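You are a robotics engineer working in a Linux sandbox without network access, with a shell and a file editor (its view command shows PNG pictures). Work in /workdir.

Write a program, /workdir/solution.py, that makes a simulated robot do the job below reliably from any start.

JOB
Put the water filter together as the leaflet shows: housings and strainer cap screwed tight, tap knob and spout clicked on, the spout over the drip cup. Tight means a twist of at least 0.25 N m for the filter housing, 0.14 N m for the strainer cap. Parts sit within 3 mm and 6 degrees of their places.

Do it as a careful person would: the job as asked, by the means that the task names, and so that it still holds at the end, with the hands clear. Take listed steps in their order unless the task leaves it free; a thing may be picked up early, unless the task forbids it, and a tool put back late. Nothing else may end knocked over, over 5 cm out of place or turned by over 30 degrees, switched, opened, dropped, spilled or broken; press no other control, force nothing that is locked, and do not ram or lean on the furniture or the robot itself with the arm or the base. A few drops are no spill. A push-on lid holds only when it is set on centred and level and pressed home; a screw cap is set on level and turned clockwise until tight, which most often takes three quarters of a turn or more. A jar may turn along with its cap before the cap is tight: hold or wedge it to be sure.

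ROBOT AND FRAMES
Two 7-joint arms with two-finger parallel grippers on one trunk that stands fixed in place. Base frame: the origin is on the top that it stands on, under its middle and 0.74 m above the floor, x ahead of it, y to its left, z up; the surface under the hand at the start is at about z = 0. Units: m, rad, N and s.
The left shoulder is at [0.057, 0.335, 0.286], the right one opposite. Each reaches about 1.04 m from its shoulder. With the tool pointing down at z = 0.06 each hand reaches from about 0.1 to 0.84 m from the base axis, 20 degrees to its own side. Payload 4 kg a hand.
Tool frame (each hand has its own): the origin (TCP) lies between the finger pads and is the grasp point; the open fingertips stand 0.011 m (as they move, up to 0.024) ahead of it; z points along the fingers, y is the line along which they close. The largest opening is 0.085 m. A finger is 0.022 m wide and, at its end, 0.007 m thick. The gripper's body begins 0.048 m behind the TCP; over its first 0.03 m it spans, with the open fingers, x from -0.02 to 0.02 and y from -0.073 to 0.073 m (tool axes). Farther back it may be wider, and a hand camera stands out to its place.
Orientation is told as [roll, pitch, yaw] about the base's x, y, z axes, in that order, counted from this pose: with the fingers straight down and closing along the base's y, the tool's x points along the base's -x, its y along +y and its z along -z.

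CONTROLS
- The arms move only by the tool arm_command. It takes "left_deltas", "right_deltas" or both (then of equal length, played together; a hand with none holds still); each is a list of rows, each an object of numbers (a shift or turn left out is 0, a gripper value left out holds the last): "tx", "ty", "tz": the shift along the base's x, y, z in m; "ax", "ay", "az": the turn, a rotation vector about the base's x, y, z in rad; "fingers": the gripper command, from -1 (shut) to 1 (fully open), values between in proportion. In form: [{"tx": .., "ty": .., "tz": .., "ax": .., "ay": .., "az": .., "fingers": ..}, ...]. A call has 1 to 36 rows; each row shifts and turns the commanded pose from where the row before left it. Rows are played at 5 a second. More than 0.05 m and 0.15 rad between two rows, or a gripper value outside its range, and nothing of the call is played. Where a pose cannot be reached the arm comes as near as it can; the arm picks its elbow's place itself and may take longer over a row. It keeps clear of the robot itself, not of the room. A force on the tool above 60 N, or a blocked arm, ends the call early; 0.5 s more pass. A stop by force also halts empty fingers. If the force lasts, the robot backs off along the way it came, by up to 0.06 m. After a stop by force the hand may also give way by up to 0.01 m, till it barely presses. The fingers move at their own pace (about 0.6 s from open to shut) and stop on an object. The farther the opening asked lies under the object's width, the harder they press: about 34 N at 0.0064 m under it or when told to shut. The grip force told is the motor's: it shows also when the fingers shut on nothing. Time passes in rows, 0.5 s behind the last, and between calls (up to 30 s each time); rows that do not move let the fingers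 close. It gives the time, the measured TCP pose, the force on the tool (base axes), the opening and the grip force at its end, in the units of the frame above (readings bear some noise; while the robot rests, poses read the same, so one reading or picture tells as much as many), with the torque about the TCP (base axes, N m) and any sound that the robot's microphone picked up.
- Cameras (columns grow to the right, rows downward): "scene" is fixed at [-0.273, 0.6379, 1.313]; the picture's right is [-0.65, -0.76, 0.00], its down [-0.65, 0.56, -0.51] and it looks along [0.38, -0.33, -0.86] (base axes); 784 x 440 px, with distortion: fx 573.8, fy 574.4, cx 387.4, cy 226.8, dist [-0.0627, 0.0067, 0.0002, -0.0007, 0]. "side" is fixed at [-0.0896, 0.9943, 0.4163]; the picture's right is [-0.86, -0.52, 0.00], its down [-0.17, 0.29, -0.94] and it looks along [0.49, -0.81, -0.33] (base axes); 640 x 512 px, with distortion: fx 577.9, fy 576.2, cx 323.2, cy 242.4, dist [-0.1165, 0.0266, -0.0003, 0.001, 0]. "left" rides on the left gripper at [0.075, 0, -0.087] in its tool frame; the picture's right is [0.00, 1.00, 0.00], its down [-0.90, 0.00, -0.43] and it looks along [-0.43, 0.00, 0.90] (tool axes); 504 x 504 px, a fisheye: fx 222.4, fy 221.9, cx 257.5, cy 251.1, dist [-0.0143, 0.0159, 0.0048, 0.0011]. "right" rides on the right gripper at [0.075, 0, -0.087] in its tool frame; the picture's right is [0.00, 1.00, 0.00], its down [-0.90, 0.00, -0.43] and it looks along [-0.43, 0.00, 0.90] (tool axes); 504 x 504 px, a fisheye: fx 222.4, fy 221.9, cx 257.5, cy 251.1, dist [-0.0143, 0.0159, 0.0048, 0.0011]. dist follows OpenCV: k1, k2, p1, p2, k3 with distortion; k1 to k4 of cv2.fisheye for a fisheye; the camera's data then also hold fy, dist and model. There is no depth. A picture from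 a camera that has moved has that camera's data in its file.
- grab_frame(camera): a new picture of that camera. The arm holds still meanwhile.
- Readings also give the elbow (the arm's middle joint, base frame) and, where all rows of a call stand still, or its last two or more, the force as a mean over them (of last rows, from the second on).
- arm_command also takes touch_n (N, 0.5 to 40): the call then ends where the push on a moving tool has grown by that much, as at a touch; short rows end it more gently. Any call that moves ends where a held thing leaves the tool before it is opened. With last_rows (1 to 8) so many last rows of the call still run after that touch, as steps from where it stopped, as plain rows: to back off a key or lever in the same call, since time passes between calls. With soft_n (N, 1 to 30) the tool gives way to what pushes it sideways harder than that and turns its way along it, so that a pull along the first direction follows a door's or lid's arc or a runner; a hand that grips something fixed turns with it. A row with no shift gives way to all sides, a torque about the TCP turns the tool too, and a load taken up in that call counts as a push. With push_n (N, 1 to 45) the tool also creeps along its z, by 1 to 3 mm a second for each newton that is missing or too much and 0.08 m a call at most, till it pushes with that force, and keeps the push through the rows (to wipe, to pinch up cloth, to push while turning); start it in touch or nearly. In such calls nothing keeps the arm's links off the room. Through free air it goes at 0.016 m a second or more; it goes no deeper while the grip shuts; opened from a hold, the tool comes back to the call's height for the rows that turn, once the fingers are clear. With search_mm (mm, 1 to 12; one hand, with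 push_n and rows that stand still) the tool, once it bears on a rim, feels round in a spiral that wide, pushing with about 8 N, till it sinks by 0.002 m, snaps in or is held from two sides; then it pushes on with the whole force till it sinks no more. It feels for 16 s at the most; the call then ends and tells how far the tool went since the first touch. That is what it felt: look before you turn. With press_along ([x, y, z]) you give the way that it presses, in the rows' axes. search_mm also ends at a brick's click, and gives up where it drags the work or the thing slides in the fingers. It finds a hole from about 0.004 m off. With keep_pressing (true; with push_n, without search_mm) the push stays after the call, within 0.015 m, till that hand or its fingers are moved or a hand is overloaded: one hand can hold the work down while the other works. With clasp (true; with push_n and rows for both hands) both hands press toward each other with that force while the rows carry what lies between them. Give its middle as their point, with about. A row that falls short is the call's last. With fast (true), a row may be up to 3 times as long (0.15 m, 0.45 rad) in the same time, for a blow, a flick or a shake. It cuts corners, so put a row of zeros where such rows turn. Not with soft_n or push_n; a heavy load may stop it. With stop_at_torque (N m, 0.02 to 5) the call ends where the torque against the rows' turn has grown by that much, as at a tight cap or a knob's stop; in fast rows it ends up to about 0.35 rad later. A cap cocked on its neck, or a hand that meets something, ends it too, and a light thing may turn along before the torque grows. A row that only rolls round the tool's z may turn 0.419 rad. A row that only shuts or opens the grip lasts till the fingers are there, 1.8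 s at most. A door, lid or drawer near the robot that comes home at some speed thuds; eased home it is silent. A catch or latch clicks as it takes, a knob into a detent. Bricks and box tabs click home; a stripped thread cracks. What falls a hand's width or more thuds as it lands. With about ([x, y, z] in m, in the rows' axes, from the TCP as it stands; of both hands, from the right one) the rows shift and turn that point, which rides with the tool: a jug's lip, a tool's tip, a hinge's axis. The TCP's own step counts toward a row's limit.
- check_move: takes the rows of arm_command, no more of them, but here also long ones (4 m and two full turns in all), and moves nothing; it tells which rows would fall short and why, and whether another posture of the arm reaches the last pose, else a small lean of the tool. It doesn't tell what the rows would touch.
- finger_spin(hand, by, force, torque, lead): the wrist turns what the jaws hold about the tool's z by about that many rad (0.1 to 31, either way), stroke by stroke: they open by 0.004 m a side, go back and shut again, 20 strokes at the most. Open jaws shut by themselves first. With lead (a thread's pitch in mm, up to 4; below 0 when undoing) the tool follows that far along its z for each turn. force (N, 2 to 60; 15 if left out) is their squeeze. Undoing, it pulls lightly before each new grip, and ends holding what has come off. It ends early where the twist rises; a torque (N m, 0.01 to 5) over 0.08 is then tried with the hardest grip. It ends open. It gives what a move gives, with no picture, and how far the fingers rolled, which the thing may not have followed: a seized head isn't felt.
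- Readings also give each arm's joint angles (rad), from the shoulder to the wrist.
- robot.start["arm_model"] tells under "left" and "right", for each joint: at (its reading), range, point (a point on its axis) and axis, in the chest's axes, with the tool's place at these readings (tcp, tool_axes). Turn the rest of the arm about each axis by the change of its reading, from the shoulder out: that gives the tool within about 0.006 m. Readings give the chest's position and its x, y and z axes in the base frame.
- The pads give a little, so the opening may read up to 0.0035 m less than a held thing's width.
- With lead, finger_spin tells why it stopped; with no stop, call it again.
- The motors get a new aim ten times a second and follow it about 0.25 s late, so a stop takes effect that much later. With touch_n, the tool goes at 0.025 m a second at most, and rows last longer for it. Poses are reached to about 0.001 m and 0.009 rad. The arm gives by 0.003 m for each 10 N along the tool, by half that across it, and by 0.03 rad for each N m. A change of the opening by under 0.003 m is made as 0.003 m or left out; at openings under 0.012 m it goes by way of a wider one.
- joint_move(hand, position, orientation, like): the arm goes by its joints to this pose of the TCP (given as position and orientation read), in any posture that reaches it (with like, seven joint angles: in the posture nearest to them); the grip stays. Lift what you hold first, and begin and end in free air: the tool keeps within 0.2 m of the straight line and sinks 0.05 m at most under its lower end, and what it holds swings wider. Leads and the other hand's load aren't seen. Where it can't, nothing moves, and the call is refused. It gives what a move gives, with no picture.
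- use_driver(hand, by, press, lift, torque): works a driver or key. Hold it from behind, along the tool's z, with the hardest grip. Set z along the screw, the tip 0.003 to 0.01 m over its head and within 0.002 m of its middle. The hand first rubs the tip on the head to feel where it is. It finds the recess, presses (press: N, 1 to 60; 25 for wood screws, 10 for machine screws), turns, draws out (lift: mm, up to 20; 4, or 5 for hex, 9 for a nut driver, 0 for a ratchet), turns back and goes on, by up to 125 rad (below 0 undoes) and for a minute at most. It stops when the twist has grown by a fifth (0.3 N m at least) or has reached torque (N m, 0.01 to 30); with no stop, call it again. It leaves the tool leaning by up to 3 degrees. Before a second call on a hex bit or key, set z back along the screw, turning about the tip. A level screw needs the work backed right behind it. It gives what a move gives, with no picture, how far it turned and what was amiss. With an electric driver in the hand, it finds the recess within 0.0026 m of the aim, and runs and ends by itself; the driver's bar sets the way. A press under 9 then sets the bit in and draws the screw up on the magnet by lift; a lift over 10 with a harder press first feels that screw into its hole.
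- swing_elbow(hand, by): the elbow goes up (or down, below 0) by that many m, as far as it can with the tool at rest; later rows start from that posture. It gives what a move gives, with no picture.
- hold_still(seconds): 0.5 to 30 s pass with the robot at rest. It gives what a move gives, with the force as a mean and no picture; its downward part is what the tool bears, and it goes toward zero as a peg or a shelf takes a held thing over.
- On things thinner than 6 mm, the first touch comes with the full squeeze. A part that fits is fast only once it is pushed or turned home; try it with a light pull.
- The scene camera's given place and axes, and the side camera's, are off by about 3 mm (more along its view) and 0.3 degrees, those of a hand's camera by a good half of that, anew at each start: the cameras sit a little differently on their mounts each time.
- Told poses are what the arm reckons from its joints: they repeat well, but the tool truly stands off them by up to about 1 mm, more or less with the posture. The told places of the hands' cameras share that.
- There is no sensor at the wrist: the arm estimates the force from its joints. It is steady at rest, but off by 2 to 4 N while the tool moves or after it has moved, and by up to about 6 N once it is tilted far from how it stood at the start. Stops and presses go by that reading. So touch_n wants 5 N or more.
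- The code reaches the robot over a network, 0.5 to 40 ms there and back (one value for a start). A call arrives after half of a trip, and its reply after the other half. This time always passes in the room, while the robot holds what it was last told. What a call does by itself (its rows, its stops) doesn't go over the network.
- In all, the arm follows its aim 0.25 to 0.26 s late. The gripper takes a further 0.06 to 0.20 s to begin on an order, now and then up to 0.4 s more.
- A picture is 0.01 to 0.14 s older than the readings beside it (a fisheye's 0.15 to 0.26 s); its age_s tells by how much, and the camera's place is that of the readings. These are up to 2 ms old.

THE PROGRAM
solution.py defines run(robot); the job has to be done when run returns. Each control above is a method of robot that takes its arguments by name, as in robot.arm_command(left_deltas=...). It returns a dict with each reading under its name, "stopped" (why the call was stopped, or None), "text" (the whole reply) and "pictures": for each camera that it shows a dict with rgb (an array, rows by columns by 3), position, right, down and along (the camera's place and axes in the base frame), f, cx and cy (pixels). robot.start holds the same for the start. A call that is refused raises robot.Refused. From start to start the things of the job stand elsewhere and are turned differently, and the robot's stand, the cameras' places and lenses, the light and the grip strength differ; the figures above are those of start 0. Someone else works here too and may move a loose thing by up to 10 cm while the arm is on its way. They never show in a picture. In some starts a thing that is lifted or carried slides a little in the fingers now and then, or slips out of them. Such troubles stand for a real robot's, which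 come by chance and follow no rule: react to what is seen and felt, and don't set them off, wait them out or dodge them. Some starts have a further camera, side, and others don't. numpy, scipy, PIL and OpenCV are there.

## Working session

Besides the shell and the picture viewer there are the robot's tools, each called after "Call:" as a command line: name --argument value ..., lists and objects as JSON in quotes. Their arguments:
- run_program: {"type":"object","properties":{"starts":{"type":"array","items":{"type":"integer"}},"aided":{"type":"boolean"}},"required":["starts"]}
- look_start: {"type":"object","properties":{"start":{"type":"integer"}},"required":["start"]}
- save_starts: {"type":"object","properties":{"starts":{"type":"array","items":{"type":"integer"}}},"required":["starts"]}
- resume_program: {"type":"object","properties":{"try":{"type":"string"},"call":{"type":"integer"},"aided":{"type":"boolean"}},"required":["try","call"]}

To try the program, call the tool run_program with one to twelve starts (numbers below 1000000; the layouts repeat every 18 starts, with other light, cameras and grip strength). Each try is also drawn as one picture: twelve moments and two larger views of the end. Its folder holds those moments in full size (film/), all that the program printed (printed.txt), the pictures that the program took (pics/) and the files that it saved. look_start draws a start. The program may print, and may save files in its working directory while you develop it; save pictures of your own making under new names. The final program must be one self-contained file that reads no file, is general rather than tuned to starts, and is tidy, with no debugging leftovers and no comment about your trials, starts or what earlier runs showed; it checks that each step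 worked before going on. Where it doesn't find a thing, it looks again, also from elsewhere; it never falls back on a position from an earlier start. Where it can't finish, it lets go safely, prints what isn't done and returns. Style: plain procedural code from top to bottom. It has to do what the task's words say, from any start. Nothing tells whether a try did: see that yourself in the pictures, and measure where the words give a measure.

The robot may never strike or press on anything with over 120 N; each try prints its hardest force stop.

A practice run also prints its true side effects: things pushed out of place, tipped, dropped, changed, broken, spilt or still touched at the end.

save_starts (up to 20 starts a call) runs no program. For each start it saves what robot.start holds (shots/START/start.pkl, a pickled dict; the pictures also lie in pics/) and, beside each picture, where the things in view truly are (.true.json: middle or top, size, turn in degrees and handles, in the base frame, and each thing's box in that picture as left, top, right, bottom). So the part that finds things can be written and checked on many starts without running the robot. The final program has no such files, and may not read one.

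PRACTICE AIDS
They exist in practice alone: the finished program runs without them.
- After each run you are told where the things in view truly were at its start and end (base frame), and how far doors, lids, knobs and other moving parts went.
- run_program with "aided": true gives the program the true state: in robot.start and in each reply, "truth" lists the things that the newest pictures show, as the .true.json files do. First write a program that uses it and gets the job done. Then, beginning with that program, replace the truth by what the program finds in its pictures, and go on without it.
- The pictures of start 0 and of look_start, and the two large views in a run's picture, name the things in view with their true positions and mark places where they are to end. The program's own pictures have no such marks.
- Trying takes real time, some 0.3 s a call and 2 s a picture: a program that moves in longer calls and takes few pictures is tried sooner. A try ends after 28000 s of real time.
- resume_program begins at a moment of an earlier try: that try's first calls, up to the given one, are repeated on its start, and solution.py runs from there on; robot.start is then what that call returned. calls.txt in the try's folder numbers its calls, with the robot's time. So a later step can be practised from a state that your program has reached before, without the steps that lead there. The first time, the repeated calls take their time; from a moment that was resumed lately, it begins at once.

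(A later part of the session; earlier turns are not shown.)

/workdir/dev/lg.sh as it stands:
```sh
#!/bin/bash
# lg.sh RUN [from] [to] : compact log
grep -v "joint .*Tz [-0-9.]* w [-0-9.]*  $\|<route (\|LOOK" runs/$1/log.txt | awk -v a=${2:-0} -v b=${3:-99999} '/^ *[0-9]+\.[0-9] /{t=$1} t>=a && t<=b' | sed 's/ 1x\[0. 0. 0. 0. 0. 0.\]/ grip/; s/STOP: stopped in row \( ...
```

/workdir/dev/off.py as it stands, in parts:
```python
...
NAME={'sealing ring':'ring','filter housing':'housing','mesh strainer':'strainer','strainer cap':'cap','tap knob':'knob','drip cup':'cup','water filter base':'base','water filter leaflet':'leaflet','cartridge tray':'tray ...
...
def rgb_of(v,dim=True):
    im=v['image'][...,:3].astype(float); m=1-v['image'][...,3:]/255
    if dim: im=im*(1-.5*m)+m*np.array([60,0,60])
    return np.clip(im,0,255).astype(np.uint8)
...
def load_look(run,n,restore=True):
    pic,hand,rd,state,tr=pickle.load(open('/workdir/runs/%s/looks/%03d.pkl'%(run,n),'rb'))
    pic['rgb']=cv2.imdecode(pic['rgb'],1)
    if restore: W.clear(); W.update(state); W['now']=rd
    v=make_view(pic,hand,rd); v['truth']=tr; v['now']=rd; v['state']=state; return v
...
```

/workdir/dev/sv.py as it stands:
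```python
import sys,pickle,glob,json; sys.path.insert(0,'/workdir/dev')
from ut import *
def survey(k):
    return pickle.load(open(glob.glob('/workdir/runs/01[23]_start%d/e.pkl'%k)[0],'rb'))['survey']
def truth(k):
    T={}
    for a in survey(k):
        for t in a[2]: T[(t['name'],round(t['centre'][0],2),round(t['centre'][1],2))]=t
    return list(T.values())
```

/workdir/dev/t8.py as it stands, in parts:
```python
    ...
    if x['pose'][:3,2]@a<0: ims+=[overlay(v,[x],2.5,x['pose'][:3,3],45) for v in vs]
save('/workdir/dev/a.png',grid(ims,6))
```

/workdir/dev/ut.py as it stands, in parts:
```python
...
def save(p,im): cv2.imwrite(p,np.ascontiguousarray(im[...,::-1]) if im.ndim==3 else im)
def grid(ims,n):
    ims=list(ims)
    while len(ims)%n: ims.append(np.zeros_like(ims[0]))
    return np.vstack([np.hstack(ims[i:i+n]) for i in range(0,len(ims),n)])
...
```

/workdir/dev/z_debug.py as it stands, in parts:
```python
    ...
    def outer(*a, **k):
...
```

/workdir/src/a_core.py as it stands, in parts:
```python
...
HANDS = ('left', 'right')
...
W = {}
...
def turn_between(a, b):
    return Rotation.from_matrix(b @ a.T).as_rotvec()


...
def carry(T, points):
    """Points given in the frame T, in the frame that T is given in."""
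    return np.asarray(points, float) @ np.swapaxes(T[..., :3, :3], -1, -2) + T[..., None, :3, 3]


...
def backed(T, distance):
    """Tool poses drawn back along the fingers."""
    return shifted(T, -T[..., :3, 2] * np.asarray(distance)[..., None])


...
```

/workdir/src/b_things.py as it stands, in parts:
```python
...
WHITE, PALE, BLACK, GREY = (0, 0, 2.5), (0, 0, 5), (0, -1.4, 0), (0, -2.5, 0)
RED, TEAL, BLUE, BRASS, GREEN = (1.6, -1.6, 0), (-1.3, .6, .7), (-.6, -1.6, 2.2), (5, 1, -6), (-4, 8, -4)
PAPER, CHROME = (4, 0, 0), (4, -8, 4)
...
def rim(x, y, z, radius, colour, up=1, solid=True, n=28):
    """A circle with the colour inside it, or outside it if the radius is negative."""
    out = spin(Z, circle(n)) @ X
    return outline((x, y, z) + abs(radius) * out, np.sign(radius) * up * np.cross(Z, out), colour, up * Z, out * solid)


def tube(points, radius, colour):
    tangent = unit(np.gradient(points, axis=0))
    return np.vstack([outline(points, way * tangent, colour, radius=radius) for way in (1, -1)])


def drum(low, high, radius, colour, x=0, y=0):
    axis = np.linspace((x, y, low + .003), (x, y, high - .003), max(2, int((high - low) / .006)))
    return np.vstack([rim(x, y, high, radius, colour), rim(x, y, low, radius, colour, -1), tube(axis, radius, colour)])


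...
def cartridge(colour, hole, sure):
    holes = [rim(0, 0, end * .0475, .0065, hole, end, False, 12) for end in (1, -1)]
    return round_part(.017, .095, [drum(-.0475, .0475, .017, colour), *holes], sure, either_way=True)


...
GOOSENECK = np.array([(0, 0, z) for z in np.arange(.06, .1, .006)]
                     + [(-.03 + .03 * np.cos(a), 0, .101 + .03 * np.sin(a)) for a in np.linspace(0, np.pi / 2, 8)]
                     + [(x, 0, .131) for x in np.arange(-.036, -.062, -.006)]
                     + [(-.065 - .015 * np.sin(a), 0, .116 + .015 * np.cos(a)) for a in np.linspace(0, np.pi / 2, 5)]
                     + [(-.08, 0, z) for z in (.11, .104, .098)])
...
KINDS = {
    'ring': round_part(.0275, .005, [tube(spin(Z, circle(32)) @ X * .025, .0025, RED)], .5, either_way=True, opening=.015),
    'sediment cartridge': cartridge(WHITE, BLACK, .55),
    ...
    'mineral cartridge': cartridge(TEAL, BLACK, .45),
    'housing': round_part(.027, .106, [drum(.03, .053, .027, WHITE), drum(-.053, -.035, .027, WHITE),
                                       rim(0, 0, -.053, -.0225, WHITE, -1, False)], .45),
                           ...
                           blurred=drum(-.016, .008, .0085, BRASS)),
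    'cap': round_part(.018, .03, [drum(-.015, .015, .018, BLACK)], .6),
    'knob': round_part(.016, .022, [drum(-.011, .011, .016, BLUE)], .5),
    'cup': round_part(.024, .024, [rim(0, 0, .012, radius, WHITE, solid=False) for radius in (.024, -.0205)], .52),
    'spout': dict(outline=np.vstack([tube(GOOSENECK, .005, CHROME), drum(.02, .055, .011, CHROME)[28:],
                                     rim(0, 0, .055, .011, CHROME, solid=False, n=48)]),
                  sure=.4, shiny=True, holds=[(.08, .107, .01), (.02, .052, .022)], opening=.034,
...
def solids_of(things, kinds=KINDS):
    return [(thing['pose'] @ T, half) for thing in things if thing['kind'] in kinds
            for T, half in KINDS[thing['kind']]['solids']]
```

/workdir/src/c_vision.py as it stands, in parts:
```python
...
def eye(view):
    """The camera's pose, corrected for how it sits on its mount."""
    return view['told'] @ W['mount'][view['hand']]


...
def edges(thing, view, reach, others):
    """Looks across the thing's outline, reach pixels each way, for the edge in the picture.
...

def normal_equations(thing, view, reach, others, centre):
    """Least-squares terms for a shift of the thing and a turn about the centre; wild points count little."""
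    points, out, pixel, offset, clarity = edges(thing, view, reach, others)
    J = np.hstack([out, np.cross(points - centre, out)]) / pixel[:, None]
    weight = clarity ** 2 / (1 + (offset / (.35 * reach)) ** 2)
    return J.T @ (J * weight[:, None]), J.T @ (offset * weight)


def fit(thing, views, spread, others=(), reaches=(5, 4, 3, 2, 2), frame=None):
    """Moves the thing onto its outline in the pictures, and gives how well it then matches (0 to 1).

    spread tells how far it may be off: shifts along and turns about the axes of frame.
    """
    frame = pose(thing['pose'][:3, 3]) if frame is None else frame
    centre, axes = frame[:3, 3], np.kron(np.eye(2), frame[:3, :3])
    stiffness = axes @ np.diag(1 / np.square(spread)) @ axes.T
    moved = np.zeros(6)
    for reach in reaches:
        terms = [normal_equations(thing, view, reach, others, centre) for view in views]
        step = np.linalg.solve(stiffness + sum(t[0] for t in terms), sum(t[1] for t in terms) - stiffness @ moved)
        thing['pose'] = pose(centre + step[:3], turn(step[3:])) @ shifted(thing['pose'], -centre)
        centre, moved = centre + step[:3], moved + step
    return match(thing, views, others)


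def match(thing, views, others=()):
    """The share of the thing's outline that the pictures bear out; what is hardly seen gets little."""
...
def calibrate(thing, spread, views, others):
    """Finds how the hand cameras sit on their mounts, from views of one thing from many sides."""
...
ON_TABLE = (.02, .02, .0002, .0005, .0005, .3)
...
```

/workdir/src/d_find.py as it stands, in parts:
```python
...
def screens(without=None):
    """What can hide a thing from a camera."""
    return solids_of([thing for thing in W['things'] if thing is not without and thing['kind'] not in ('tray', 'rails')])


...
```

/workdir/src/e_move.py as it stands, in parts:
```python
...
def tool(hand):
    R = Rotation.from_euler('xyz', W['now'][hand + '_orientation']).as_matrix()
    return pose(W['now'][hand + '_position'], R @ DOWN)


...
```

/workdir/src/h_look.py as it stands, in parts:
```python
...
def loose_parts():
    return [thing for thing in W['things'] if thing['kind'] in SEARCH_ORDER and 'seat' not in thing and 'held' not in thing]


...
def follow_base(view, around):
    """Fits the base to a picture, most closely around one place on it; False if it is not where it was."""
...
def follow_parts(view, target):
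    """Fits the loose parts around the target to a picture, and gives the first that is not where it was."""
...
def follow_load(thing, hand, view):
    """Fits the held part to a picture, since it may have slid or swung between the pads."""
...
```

```bash
cd /workdir; python - <<'EOF'
s=open('src/b_things.py').read()
s=s.replace('''    return np.vstack([rim(x, y, high, radius, colour), rim(x, y, low, radius, colour, -1), tube(axis, radius, colour)])''',
'''    rounded = radius - .0003
    return np.vstack([rim(0, 0, high, rounded, colour), rim(0, 0, low, rounded, colour, -1), tube(axis, radius, colour)])''')
s=s.replace("def drum(low, high, radius, colour, x=0, y=0):\n    axis = np.linspace((x, y, low + .003), (x, y, high - .003),","def drum(low, high, radius, colour):\n    axis = np.linspace((0, 0, low + .003), (0, 0, high - .003),")
s=s.replace("end * .0475, .0065, hole","end * .047, .007, hole").replace("drum(-.0475, .0475, .017, colour)","drum(-.047, .047, .0167, colour)")
s=s.replace("X * .025, .0025, RED)","X * .025, .003, RED)")
s=s.replace("drum(.03, .053, .027, WHITE), drum(-.053, -.035, .027, WHITE)","drum(.031, .053, .0272, WHITE), drum(-.053, -.035, .0272, WHITE)")
s=s.replace("drum(-.015, .015, .018, BLACK)","drum(-.0145, .0147, .0179, BLACK)").replace("drum(-.011, .011, .016, BLUE)","drum(-.0105, .011, .0157, BLUE)")
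s=s.replace("tube(GOOSENECK, .005, CHROME), drum(.02, .055, .011, CHROME)[28:]","tube(GOOSENECK, .0044, CHROME), drum(.02, .054, .0105, CHROME)[28:]").replace("rim(0, 0, .055, .011, CHROME, solid=False, n=48)","rim(0, 0, .0535, .0108, CHROME, solid=False, n=48)")
open('src/b_things.py','w').write(s)
s=open('src/c_vision.py').read()
old=s[s.index("def normal_equations("):s.index("def fit(")]
new='''def normal_equations(thing, view, reach, others, centre):
    """Least-squares terms for a shift of the thing and a turn about the centre.

    Wild points count little, and so does an offset that all edges share, since blur can cause that.
    """
    points, out, pixel, offset, clarity = edges(thing, view, reach, others)
    J = np.hstack([out, np.cross(points - centre, out)]) / pixel[:, None]
    weight = clarity ** 2 / (1 + (offset / (.35 * reach)) ** 2)
    weighted = J.T * weight - np.outer(weight @ J, weight) / (weight.sum() + 10)
    return weighted @ J, weighted @ offset


'''
s=s.replace(old,new); open('src/c_vision.py','w').write(s)
EOF
cat > dev/rep.py <<'EOF'
# replays the close looks of runs with the present vision code
__name__='x'; exec(open('/workdir/dev/off.py').read())
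import re
np.set_printoptions(precision=1,suppress=True,linewidth=200)
def centre(t): return carry(t['pose'],[(0,0,.029)])[0] if t['kind']=='base' else carry(t['pose'],[(-.037,0,.068)])[0] if t['kind']=='spout' else t['pose'][:3,3]
def err(t,v):
    c=centre(t); s=[u for u in v['truth'] if NAME.get(u['name'],u['name'])==t['kind']]
    if not s: return np.full(3,np.nan),0
    u=min(s,key=lambda u:np.linalg.norm(c-u['centre'])); return (c-u['centre'])*1000,u['tilt']
def tilt(t): return np.degrees(np.arccos(min(1,abs(t['pose'][2,2]))))
for run in sys.argv[1:]:
    ev=[];n=None;cal=None
    for l in open('/workdir/runs/%s/log.txt'%run):
        m=re.search(r'LOOK (\d+)',l)
        if m: n=int(m.group(1))
        m=re.search(r'<(calibrate_hand|follow_parts|follow_load|follow_base|sits) (.*)',l)
        if m and n<160: ev.append((m.group(1),n,m.group(2)))
    V=[load_look(run,i) for i in range(12)]; load_look(run,12); W['mount']={h:np.eye(4) for h in HANDS}
    calibrate(W['base'],ON_TABLE,V,solids_of(W['things'],['leaflet'])); M=dict(W['mount'])
    print(run,[(M[h][:3,3]*1000,turn_between(np.eye(3),M[h][:3,:3])*1000) for h in HANDS])
    for what,n,txt in ev:
        if what=='calibrate_hand':
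            V=[load_look(run,i) for i in (n-2,n-1,n)]; W['mount']=M; h=V[0]['hand']
            calibrate(dict(W['base']),(.02,.02,.0003,.005,.005,.1),V,screens(W['base'])); M=dict(W['mount'])
            print(' cal',h,M[h][:3,3]*1000,turn_between(np.eye(3),M[h][:3,:3])*1000); continue
        v=load_look(run,n); W['mount']=M; h=v['hand']
        if what=='follow_load':
            t=[t for t in W['things'] if 'held' in t][0]; t['pose']=tool(h)@t['held']; e0=err(t,v)[0]; follow_load(t,h,v); e,tt=err(t,v)
            follow_base(v,t['pose'][:3,3]*(1,1,0)); eb=err(W['base'],v)[0]
            print(' %3d'%n,h[0],'load',t['kind'][:4],e,'tilt %.1f/%d'%(tilt(t),tt),'m%.2f'%match(t,[v],screens(t)),'(was',e0,') base',eb,'yaw %.1f'%np.degrees(np.arctan2(*W['base']['pose'][1::-1,0])),'tilt %.1f'%tilt(W['base']),'m%.2f'%match(W['base'],[v],screens(W['base'])),' REL',(e-eb)[:2])
        if what=='follow_parts':
            t=min(loose_parts(),key=lambda t:np.linalg.norm((t['pose']-backed(tool(h),-.07))[:2,3])); r=follow_parts(v,t); e,tt=err(t,v)
            print(' %3d'%n,h[0],'part',t['kind'][:4],e,'tilt %.1f/%d'%(tilt(t),tt),'m%.2f'%t['match'],'GONE '+r['kind'] if r else '')
EOF
python dev/rep.py 018_start0 018_start3 018_start5 018_start12
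```

```text
018_start0 [(array([0.7, 0.2, 1.1]), array([ 0.4, -1.4,  4.9])), (array([ 0.7,  0.9, -0.5]), array([ 0.5, -2.1,  2.5]))]
 cal right [ 0.6  0.3 -2.5] [-0.5 -1.1 -0.7]
  15 r part ring [-1.   1.5 -0.5] tilt 0.0/0 m0.84 
 cal left [ 0.4 -0.2 -0.2] [ 0.6 -0.  -0.1]
  19 l part ring [ 0.4  0.7 -0.5] tilt 0.0/0 m0.85 
  20 l part ring [ 0.   0.3 -0.6] tilt 0.0/0 m0.75 
  21 l load ring [ 0.6  0.3 -1. ] tilt 3.7/4 m0.78 (was [ 1.7  1.2 -0.6] ) base [ 1.   0.4 -1.4] yaw -79.3 tilt 0.0 m0.83  REL [-0.4 -0.1]
  22 l load ring [ 0.3 -0.4 -1.2] tilt 1.3/1 m0.67 (was [0.4 1.1 0.6] ) base [ 0.9  0.2 -1.2] yaw -79.2 tilt 0.1 m0.71  REL [-0.6 -0.5]
  24 r part ring [-3.3  4.  -8.5] tilt 0.0/0 m0.82 
  37 r part ring [-3.1  3.5 -8.5] tilt 0.0/0 m0.85 
  50 r part ring [-3.2  3.1 -8.5] tilt 0.0/0 m0.86 
  63 r part ring [-3.3  3.2 -8.5] tilt 0.0/0 m0.85 
  76 r part ring [-0.9  1.8 -0.6] tilt 0.0/0 m0.83 
  89 r part ring [-0.7  1.6 -0.6] tilt 0.0/0 m0.85 
018_start3 [(array([2.9, 1.5, 3.1]), array([-0.1, -1.5, -0.7])), (array([ 0.1, -0.1,  1. ]), array([ 1.6, -1. , -1.4]))]
 cal right [-0.   0.2  0.1] [ 1.  -1.3 -0.6]
  15 r part stra [-0.9 -0.6  0. ] tilt 0.0/0 m0.30 
  16 r part stra [-0.2  0.2  0.1] tilt 0.0/0 m0.45 
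  17 r load stra [-0.4 -0.6 -1.1] tilt 0.7/2 m0.53 (was [-1.5 -1.5 -0.1] ) base [ 0.2 -0.9  0.1] yaw -87.0 tilt 0.1 m0.90  REL [-0.7  0.3]
  18 r load stra [ 0.3 -0.  -0.8] tilt 0.4/2 m0.53 (was [-0.6 -1.   0.3] ) base [ 0.4 -0.3 -0.1] yaw -87.0 tilt 0.2 m0.88  REL [-0.1  0.3]
 cal left [2.8 2.4 1.9] [-0.9  0.5 -0.7]
  23 l part cap [-0.1 -0.2 -0. ] tilt 0.0/0 m0.76 
  24 l part cap [-0.1 -0.  -0.1] tilt 0.0/0 m0.76 
  25 l load cap [ 0.3 -0.4 -0.5] tilt 0.1/0 m0.66 (was [-0.5 -0.  -0.7] ) base [ 0.4 -0.3 -0.6] yaw -87.1 tilt 0.1 m0.90  REL [-0.1 -0.1]
  26 l load cap [ 0.1 -0.   0.4] tilt 0.2/0 m0.60 (was [-0.5  1.2  0.6] ) base [ 0.2 -0.1 -0.5] yaw -87.1 tilt 0.1 m0.88  REL [-0.1  0.1]
018_start5 [(array([0.1, 0.4, 5.4]), array([ 1.8, -1.5, -1.9])), (array([-1.1, -1.7,  1.1]), array([ 3.2, -1.5,  0. ]))]
 cal right [-0.9 -1.4  0. ] [ 2.4 -1.7 -0.5]
  15 r part knob [0.9 1.3 0. ] tilt 0.0/0 m0.80 
  16 r part knob [ 1.2  1.5 -0. ] tilt 0.0/0 m0.77 
  17 r load knob [ 1.2  0.8 -0.4] tilt 0.4/0 m0.61 (was [-0.1 -0.3  0.2] ) base [ 0.4  1.  -0.3] yaw -89.9 tilt 0.0 m0.90  REL [ 0.9 -0.2]
  18 r load knob [ 1.2  0.7 -0.6] tilt 0.1/0 m0.60 (was [-0.4 -0.6  0.2] ) base [ 0.4  0.8 -0.3] yaw -89.8 tilt 0.2 m0.80  REL [ 0.8 -0.1]
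 cal left [-0.   0.8  4.1] [ 1.2 -1.1 -0.5]
  23 l part cup [ 0.5 -0.1  0.2] tilt 0.0/0 m0.88 
  24 l part cup [ 0.3 -0.1  0.2] tilt 0.0/0 m0.81 
  25 l load cup [-0.1 -1.1  0.5] tilt 0.1/0 m0.64 (was [-0.1  0.2  0.4] ) base [ 0.  -0.3  0.4] yaw -90.0 tilt 0.1 m0.74  REL [-0.1 -0.8]
  26 l load cup [-0.3 -0.7  1.3] tilt 1.1/1 m0.67 (was [-0.6 -0.3  3.2] ) base [ 0.1  0.5 -0.2] yaw -90.1 tilt 0.0 m0.66  REL [-0.4 -1.2]
018_start12 [(array([0.8, 0.2, 0.7]), array([-1.5, -1.5,  9. ])), (array([ 1.3, -0.7,  2.8]), array([ 3.7, -1.4,  0.3]))]
 cal right [ 0.5 -1.4  2.3] [ 0.9 -1.3 -0.7]
  15 r part ring [-0.5  0.2 -0.5] tilt 0.0/0 m0.87 
  16 r part ring [-0.5 -0.2 -0.5] tilt 0.0/0 m0.88 
  17 r load ring [-1.1 -0.1 -0.6] tilt 4.1/5 m0.81 (was [ 0.8  1.5 -1.8] ) base [-0.1  0.3  0.2] yaw -90.1 tilt 0.1 m0.89  REL [-1.1 -0.4]
  18 r load ring [-0.9  0.1 -0.6] tilt 1.9/2 m0.63 (was [-1.5  0.5  1.1] ) base [-0.4  0.1  0.1] yaw -90.1 tilt 0.1 m0.84  REL [-0.5 -0. ]
  67 r part ring [-0.2  0.2 -0.5] tilt 0.0/0 m0.86 
  68 r part ring [-0.6 -0.1 -0.5] tilt 0.0/0 m0.81 
  91 r part ring [-0.5  0.2 -0.5] tilt 0.0/0 m0.88 
  92 r part ring [-0.7 -0.2 -0.5] tilt 0.0/0 m0.82 
  93 r load ring [-1.   0.2  0.3] tilt 5.6/6 m0.77 (was [-1.1  1.8 -0.8] ) base [0.  0.2 0.3] yaw -90.1 tilt 0.1 m0.85  REL [-1.   0.1]
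  94 r load ring [-0.8  0.1 -0.4] tilt 0.7/2 m0.65 (was [-2.   0.2  1. ] ) base [-0.4  0.3  0.2] yaw -90.1 tilt 0.1 m0.84  REL [-0.4 -0.3]
 143 r part ring [-0.5  0.2 -0.5] tilt 0.0/0 m0.87 
 144 r part ring [-0.5  0.2 -0.5] tilt 0.0/0 m0.81 
 145 r load ring [-1.1  0.7 -1.1] tilt 3.6/4 m0.78 (was [ 0.1  1.6 -2.2] ) base [0.1 0.1 0. ] yaw -90.1 tilt 0.1 m0.88  REL [-1.2  0.5]
 146 r load ring [-1.6  0.1 -0.8] tilt 1.6/2 m0.70 (was [-2.2  0.4  0.7] ) base [-0.5  0.1 -0. ] yaw -90.1 tilt 0.1 m0.86  REL [-1.1 -0.1]
```

```bash
cd /workdir; cat > dev/ov.py <<'EOF'
# ov.py RUN:n[:zoom:u:v] ... : crops of looks
__name__='x'; exec(open('/workdir/dev/off.py').read())
ims=[]
for a in sys.argv[1:]:
    a=a.split(':'); v=load_look(a[0],int(a[1])); z,u0,v0=[float(x) for x in a[2:]+['2','257','230'][len(a)-2:]]
    im=rgb_of(v,False); im=cv2.warpAffine(im,np.array([[z,0,200-z*u0],[0,z,200-z*v0]]),(400,400),flags=cv2.INTER_CUBIC); cv2.putText(im,a[0][4:]+':'+a[1],(2,14),0,.5,(255,255,0)); ims.append(im)
save('/workdir/dev/a.png',grid(ims,min(4,len(ims))))
EOF
grep -n "sits" runs/018_start12/log.txt runs/018_start0/log.txt; grep -B3 "<sits" runs/018_start12/log.txt runs/018_start0/log.txt | grep LOOK;  python dev/ov.py 018_start12:18:3:257:260 018_start12:19:5:257:225 018_start12:95:5:257:225 018_start0:23:5:257:225; dev/lg.sh 018_start0 200 420 | grep -v "@.* m0\.[0-9]*$" | head -50
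```

```text
runs/018_start12/log.txt:118: 157.3  <sits (False,view) ring@[374. -21.  38.] err [-2.1 -0.8 -9.5] tilt 0.0/15 m0.62 
runs/018_start12/log.txt:453: 679.3  <sits (False,view) ring@[374. -21.  38.] err [-3.  -1.6 -0.5] tilt 0.0/0 m0.67 
runs/018_start12/log.txt:682:1029.1  <sits (False,view) ring@[372. -21.  38.] err [-5.2 -1.8 -1. ] tilt 0.0/0 m0.55 
runs/018_start0/log.txt:148: 211.2  <sits (True,view) ring@[360. 106.  37.] err [-1.2 -1.8 -1.7] tilt 0.0/0 m0.53 
runs/018_start12/log.txt- 157.3   #78 LOOK 19 r
runs/018_start12/log.txt- 679.3   #327 LOOK 95 r
runs/018_start12/log.txt-1029.1   #500 LOOK 147 r
runs/018_start0/log.txt- 211.2   #99 LOOK 23 l
 200.9 <follow_load None ring@[360. 106. 90.] err [0.2 0.7 0.7] tilt 0.9/1 m0.67 
 200.9 <follow_base True base@[334. 61. 28.] err [ 0.4 -0.3 -1.4] tilt 0.2/0 yaw -79.2/-79.0 m0.55 
 201.7 #92 l 1x[-0.3 0.5 -0.2 0.5 0.7 -0.4] -> [338.9 93.2 109.5] F [-0.4 -0.9 1.1] Tz 0.04 w 7.6 
 201.7 >set_down ring left <[338.6 93.6 82.3] 3deg> True
 205.9 #93 l 21x[ -0.3 0.4 -41.2 -0. 0. -0.1] {'touch_n': 5} -> [338.9 92.8 78.1] F [ 0.6 -0.3 0. ] Tz 0.15 w 7.6 STOP19 touch
 205.9 <set_down True 
 206.8 #94 l grip -> [338.9 92.8 78.1] F [ 0.7 -0.4 -0.6] Tz 0.14 w 15.1 
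 208.4 #95 l 5x[-1.1 -0.2 20. 0. 0. 0. ] {'touch_n': 12} -> [338.3 93.8 98.1] F [ 0.4 -0.8 -0.6] Tz -0.07 w 15.1 
 209.3 #96 l 2x[-2.1 -1.6 29.9 0. 0. 0. ] -> [335.8 92. 128.6] F [ 0.3 -0.7 -0.5] Tz -0.10 w 15.1 
 210.2 #97 l 2x[ 0.4 0.2 45.4 0. 0. 0. ] -> [335.4 92.1 173.6] F [ 0.2 -1. 0.2] Tz -0.03 w 15.1 
 210.2 <put True 
 211.2 <follow_base True base@[335. 60. 27.] err [ 0.7 -0.7 -1.6] tilt 0.2/0 yaw -79.2/-79.0 m0.64 
 211.2 <sits (True,view) ring@[360. 106. 37.] err [-1.2 -1.8 -1.7] tilt 0.0/0 m0.53 
 211.2 <fit_part ring [cpu 6.5]
 211.2 >fit_part ring <[40. 33.5 38.5] 0deg>
 211.2 <plan_move (2.936,right,<[253.4 429.2 33.9] 24deg>,0.007,None) 
 211.2 <plan_move (2.177,right,<[249.5 342.9 34.9] 16deg>,0.007,None) 
 211.2 >pick ring right <[249.5 342.9 34.9] 16deg> 0.007
 223.0 #103 r grip -> [250.4 329.3 173.5] F [ 1.2 -0.9 0.3] Tz -0.01 w 14.9 
 224.0 <follow_parts None ring@[247. 377. 7.] err [-2.8 4.7 -8.5] tilt 0.0/0 m0.85 
 224.8 #106 r 1x[0. 0. 0.5 0. 0. 0. ] -> [250.4 329.3 173.4] F [ 1.2 -0.8 0.3] Tz -0.01 w 14.9 
 224.8 <pick False 
 224.8 <plan_move None [cpu 1.8]
 224.8 <plan_move None [cpu 1.7]
 224.8 >survey
 296.2 <survey None 
 table [ -95. -615. 715. 675.] [cpu 14.3]
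 296.2 <plan_move (1.932,right,<[247.8 344.2 35.5] 8deg>,0.007,None) 
 296.2 <plan_move (2.936,right,<[236. 429.4 33.9] 24deg>,0.007,None) 
 296.2 >pick ring right <[247.8 344.2 35.5] 8deg> 0.007
 325.9 #149 r grip -> [247.8 337.2 173.7] F [ 3.4 1.1 -0.7] Tz 0.07 w 14.9 
 326.9 <follow_parts None ring@[248. 376. 7.] err [-2.4 4.1 -8.5] tilt 0.0/0 m0.87 
 327.8 #152 r 1x[0. 0. 0.3 0. 0. 0. ] -> [247.8 337.2 173.6] F [ 3.4 1.2 -0.7] Tz 0.07 w 14.9 
 327.8 <pick False 
 327.8 <plan_move None [cpu 1.8]
 327.8 <plan_move None [cpu 1.8]
 327.8 >survey
 399.4 <survey None 
 table [ -95. -615. 715. 675.] [cpu 15.4]
 399.4 <plan_move (1.933,right,<[248.2 344. 35.5] 8deg>,0.007,None) 
 399.4 <plan_move (2.923,right,<[236.1 429.3 33.9] 24deg>,0.007,None) 
 399.4 >pick ring right <[248.2 344. 35.5] 8deg> 0.007
```

View /workdir/dev/a.png

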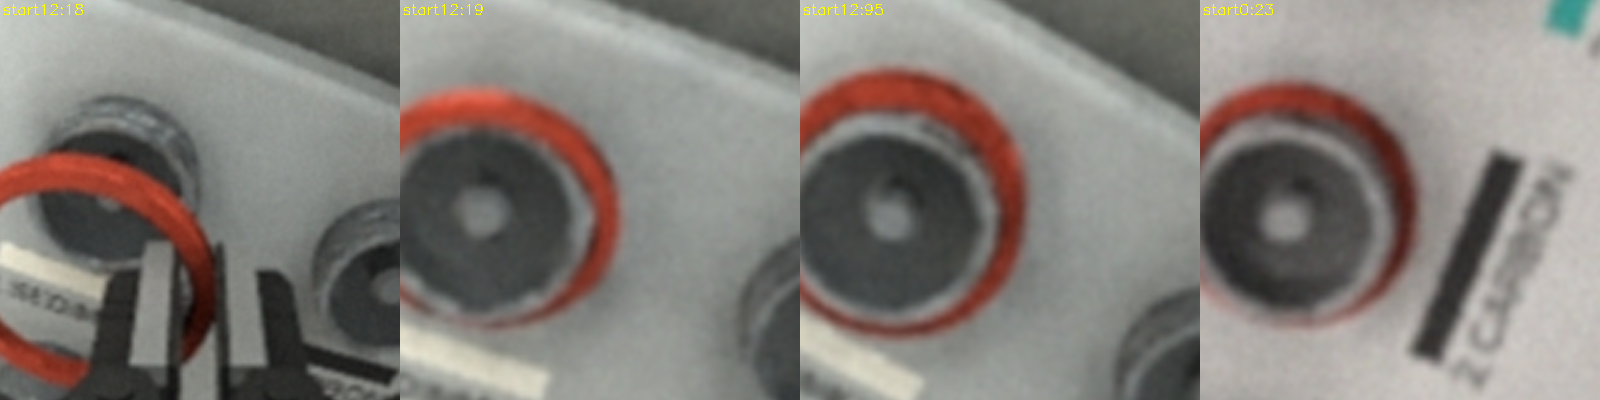

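```bash
cd /workdir; cat > dev/trk.py <<'EOF'
import re,sys,numpy as np
np.set_printoptions(precision=2,suppress=True)
A=[];B=[];S=[]
for run in sys.argv[1:]:
    prev=None; chain=[]
    for l in open('/workdir/runs/%s/log.txt'%run):
        m=re.search(r'#\d+ (arm_c|joint) (.) (?:(\d+)x\[(.*?)\])?.*-> \[(.*?)\] F',l)
        if not m: continue
        p=np.array(m.group(5).split(),float)
        if m.group(1)=='joint' or 'STOP' in l or 'push' in l or 'torque' in l:
            if len(chain)>3: S.append(np.array(chain))
            chain=[]; prev=(m.group(2),p); cmd=p; continue
        d=np.array(m.group(4).split(),float)
        if prev and prev[0]==m.group(2) and abs(d[3:]).max()<10:
            cmd=cmd+d[:3]; A.append(np.r_[p-prev[1]-d[:3],np.linalg.norm(d[:3])/int(m.group(3)),np.linalg.norm(d[:3])]); chain.append(p-cmd)
        else: cmd=p
        prev=(m.group(2),p)
A=np.array(A)
for nm,sel in (('still',A[:,4]==0),('small',(A[:,4]>0)&(A[:,4]<5)),('slow',(A[:,4]>5)&(A[:,3]<5.5)),('fast',A[:,3]>5.5)): print(nm,sel.sum(),'mean',A[sel,:3].mean(0),'std',A[sel,:3].std(0))
for k in range(6): print(k,np.array([s[k] for s in S if len(s)>k]).std(0),len([s for s in S if len(s)>k]))
for s in S[:8]: print(s.T)
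EOF
python dev/trk.py 018_start0 018_start3 018_start5 018_start12
```

```text
still 55 mean [-0.1   0.01  0.14] std [0.39 0.28 0.4 ]
small 31 mean [ 0.16 -0.13  0.08] std [0.33 0.33 0.44]
slow 46 mean [-0.01  0.12 -0.1 ] std [0.42 0.48 1.36]
fast 27 mean [-0.06 -0.25  0.11] std [0.44 0.37 0.48]
0 [0.19 0.16 0.17] 19
1 [0.51 0.54 1.86] 19
2 [0.52 0.62 1.62] 19
3 [0.65 0.63 1.9 ] 19
4 [0.78 0.67 0.71] 10
5 [0.76 0.66 0.74] 9
[[ 0.   0.2  0.5  0.6  0.4  0.8  0.4]
 [ 0.   0.5  0.1  0.6  0.7  0.5  0. ]
 [-0.2  0.5  0.7  0.2  1.2  0.6  0.9]]
[[ 0.   0.5  0.1 -0.7]
 [ 0.   1.2  1.   0.9]
 [ 0.   0.   0.6  0.2]]
[[-0.1  0.   0.   0.2  0.2 -0.1 -0.3]
 [ 0.  -0.3 -0.2  0.1  0.1 -0.1 -0.3]
 [-0.1  0.4  0.4 -0.   0.1  0.9  1.4]]
[[ 0.2  0.4  0.4  0.8  1.1 -0.1  0.3  0.5 -0. ]
 [ 0.  -0.2 -0.6 -0.7 -0.4 -0.   0.3  0.  -0.4]
 [ 0.  -0.5  0.3  0.3  1.4  0.2  0.4  0.9  0.7]]
[[ 0.  -0.9 -1.2 -1.4 -1.5 -0.9 -1.1]
 [-0.1 -0.3 -0.2  0.1  0.1  0.  -0.3]
 [-0.1 -0.6 -0.7 -0.3 -0.4 -0.7 -0.7]]
[[ 0.   0.1 -0.3 -0.1]
 [ 0.   0.7  0.8  0.3]
 [ 0.   0.1  0.3  0. ]]
[[-0.1  0.5  0.2  0.3]
 [ 0.  -0.5 -0.8 -1. ]
 [-0.1  0.7 -0.1  0.1]]
[[ 0.   0.   0.2 -0.6  0.2]
 [ 0.1  0.   0.6  0.2  0.1]
 [-0.1  0.  -0.3  0.1  0.3]]
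```

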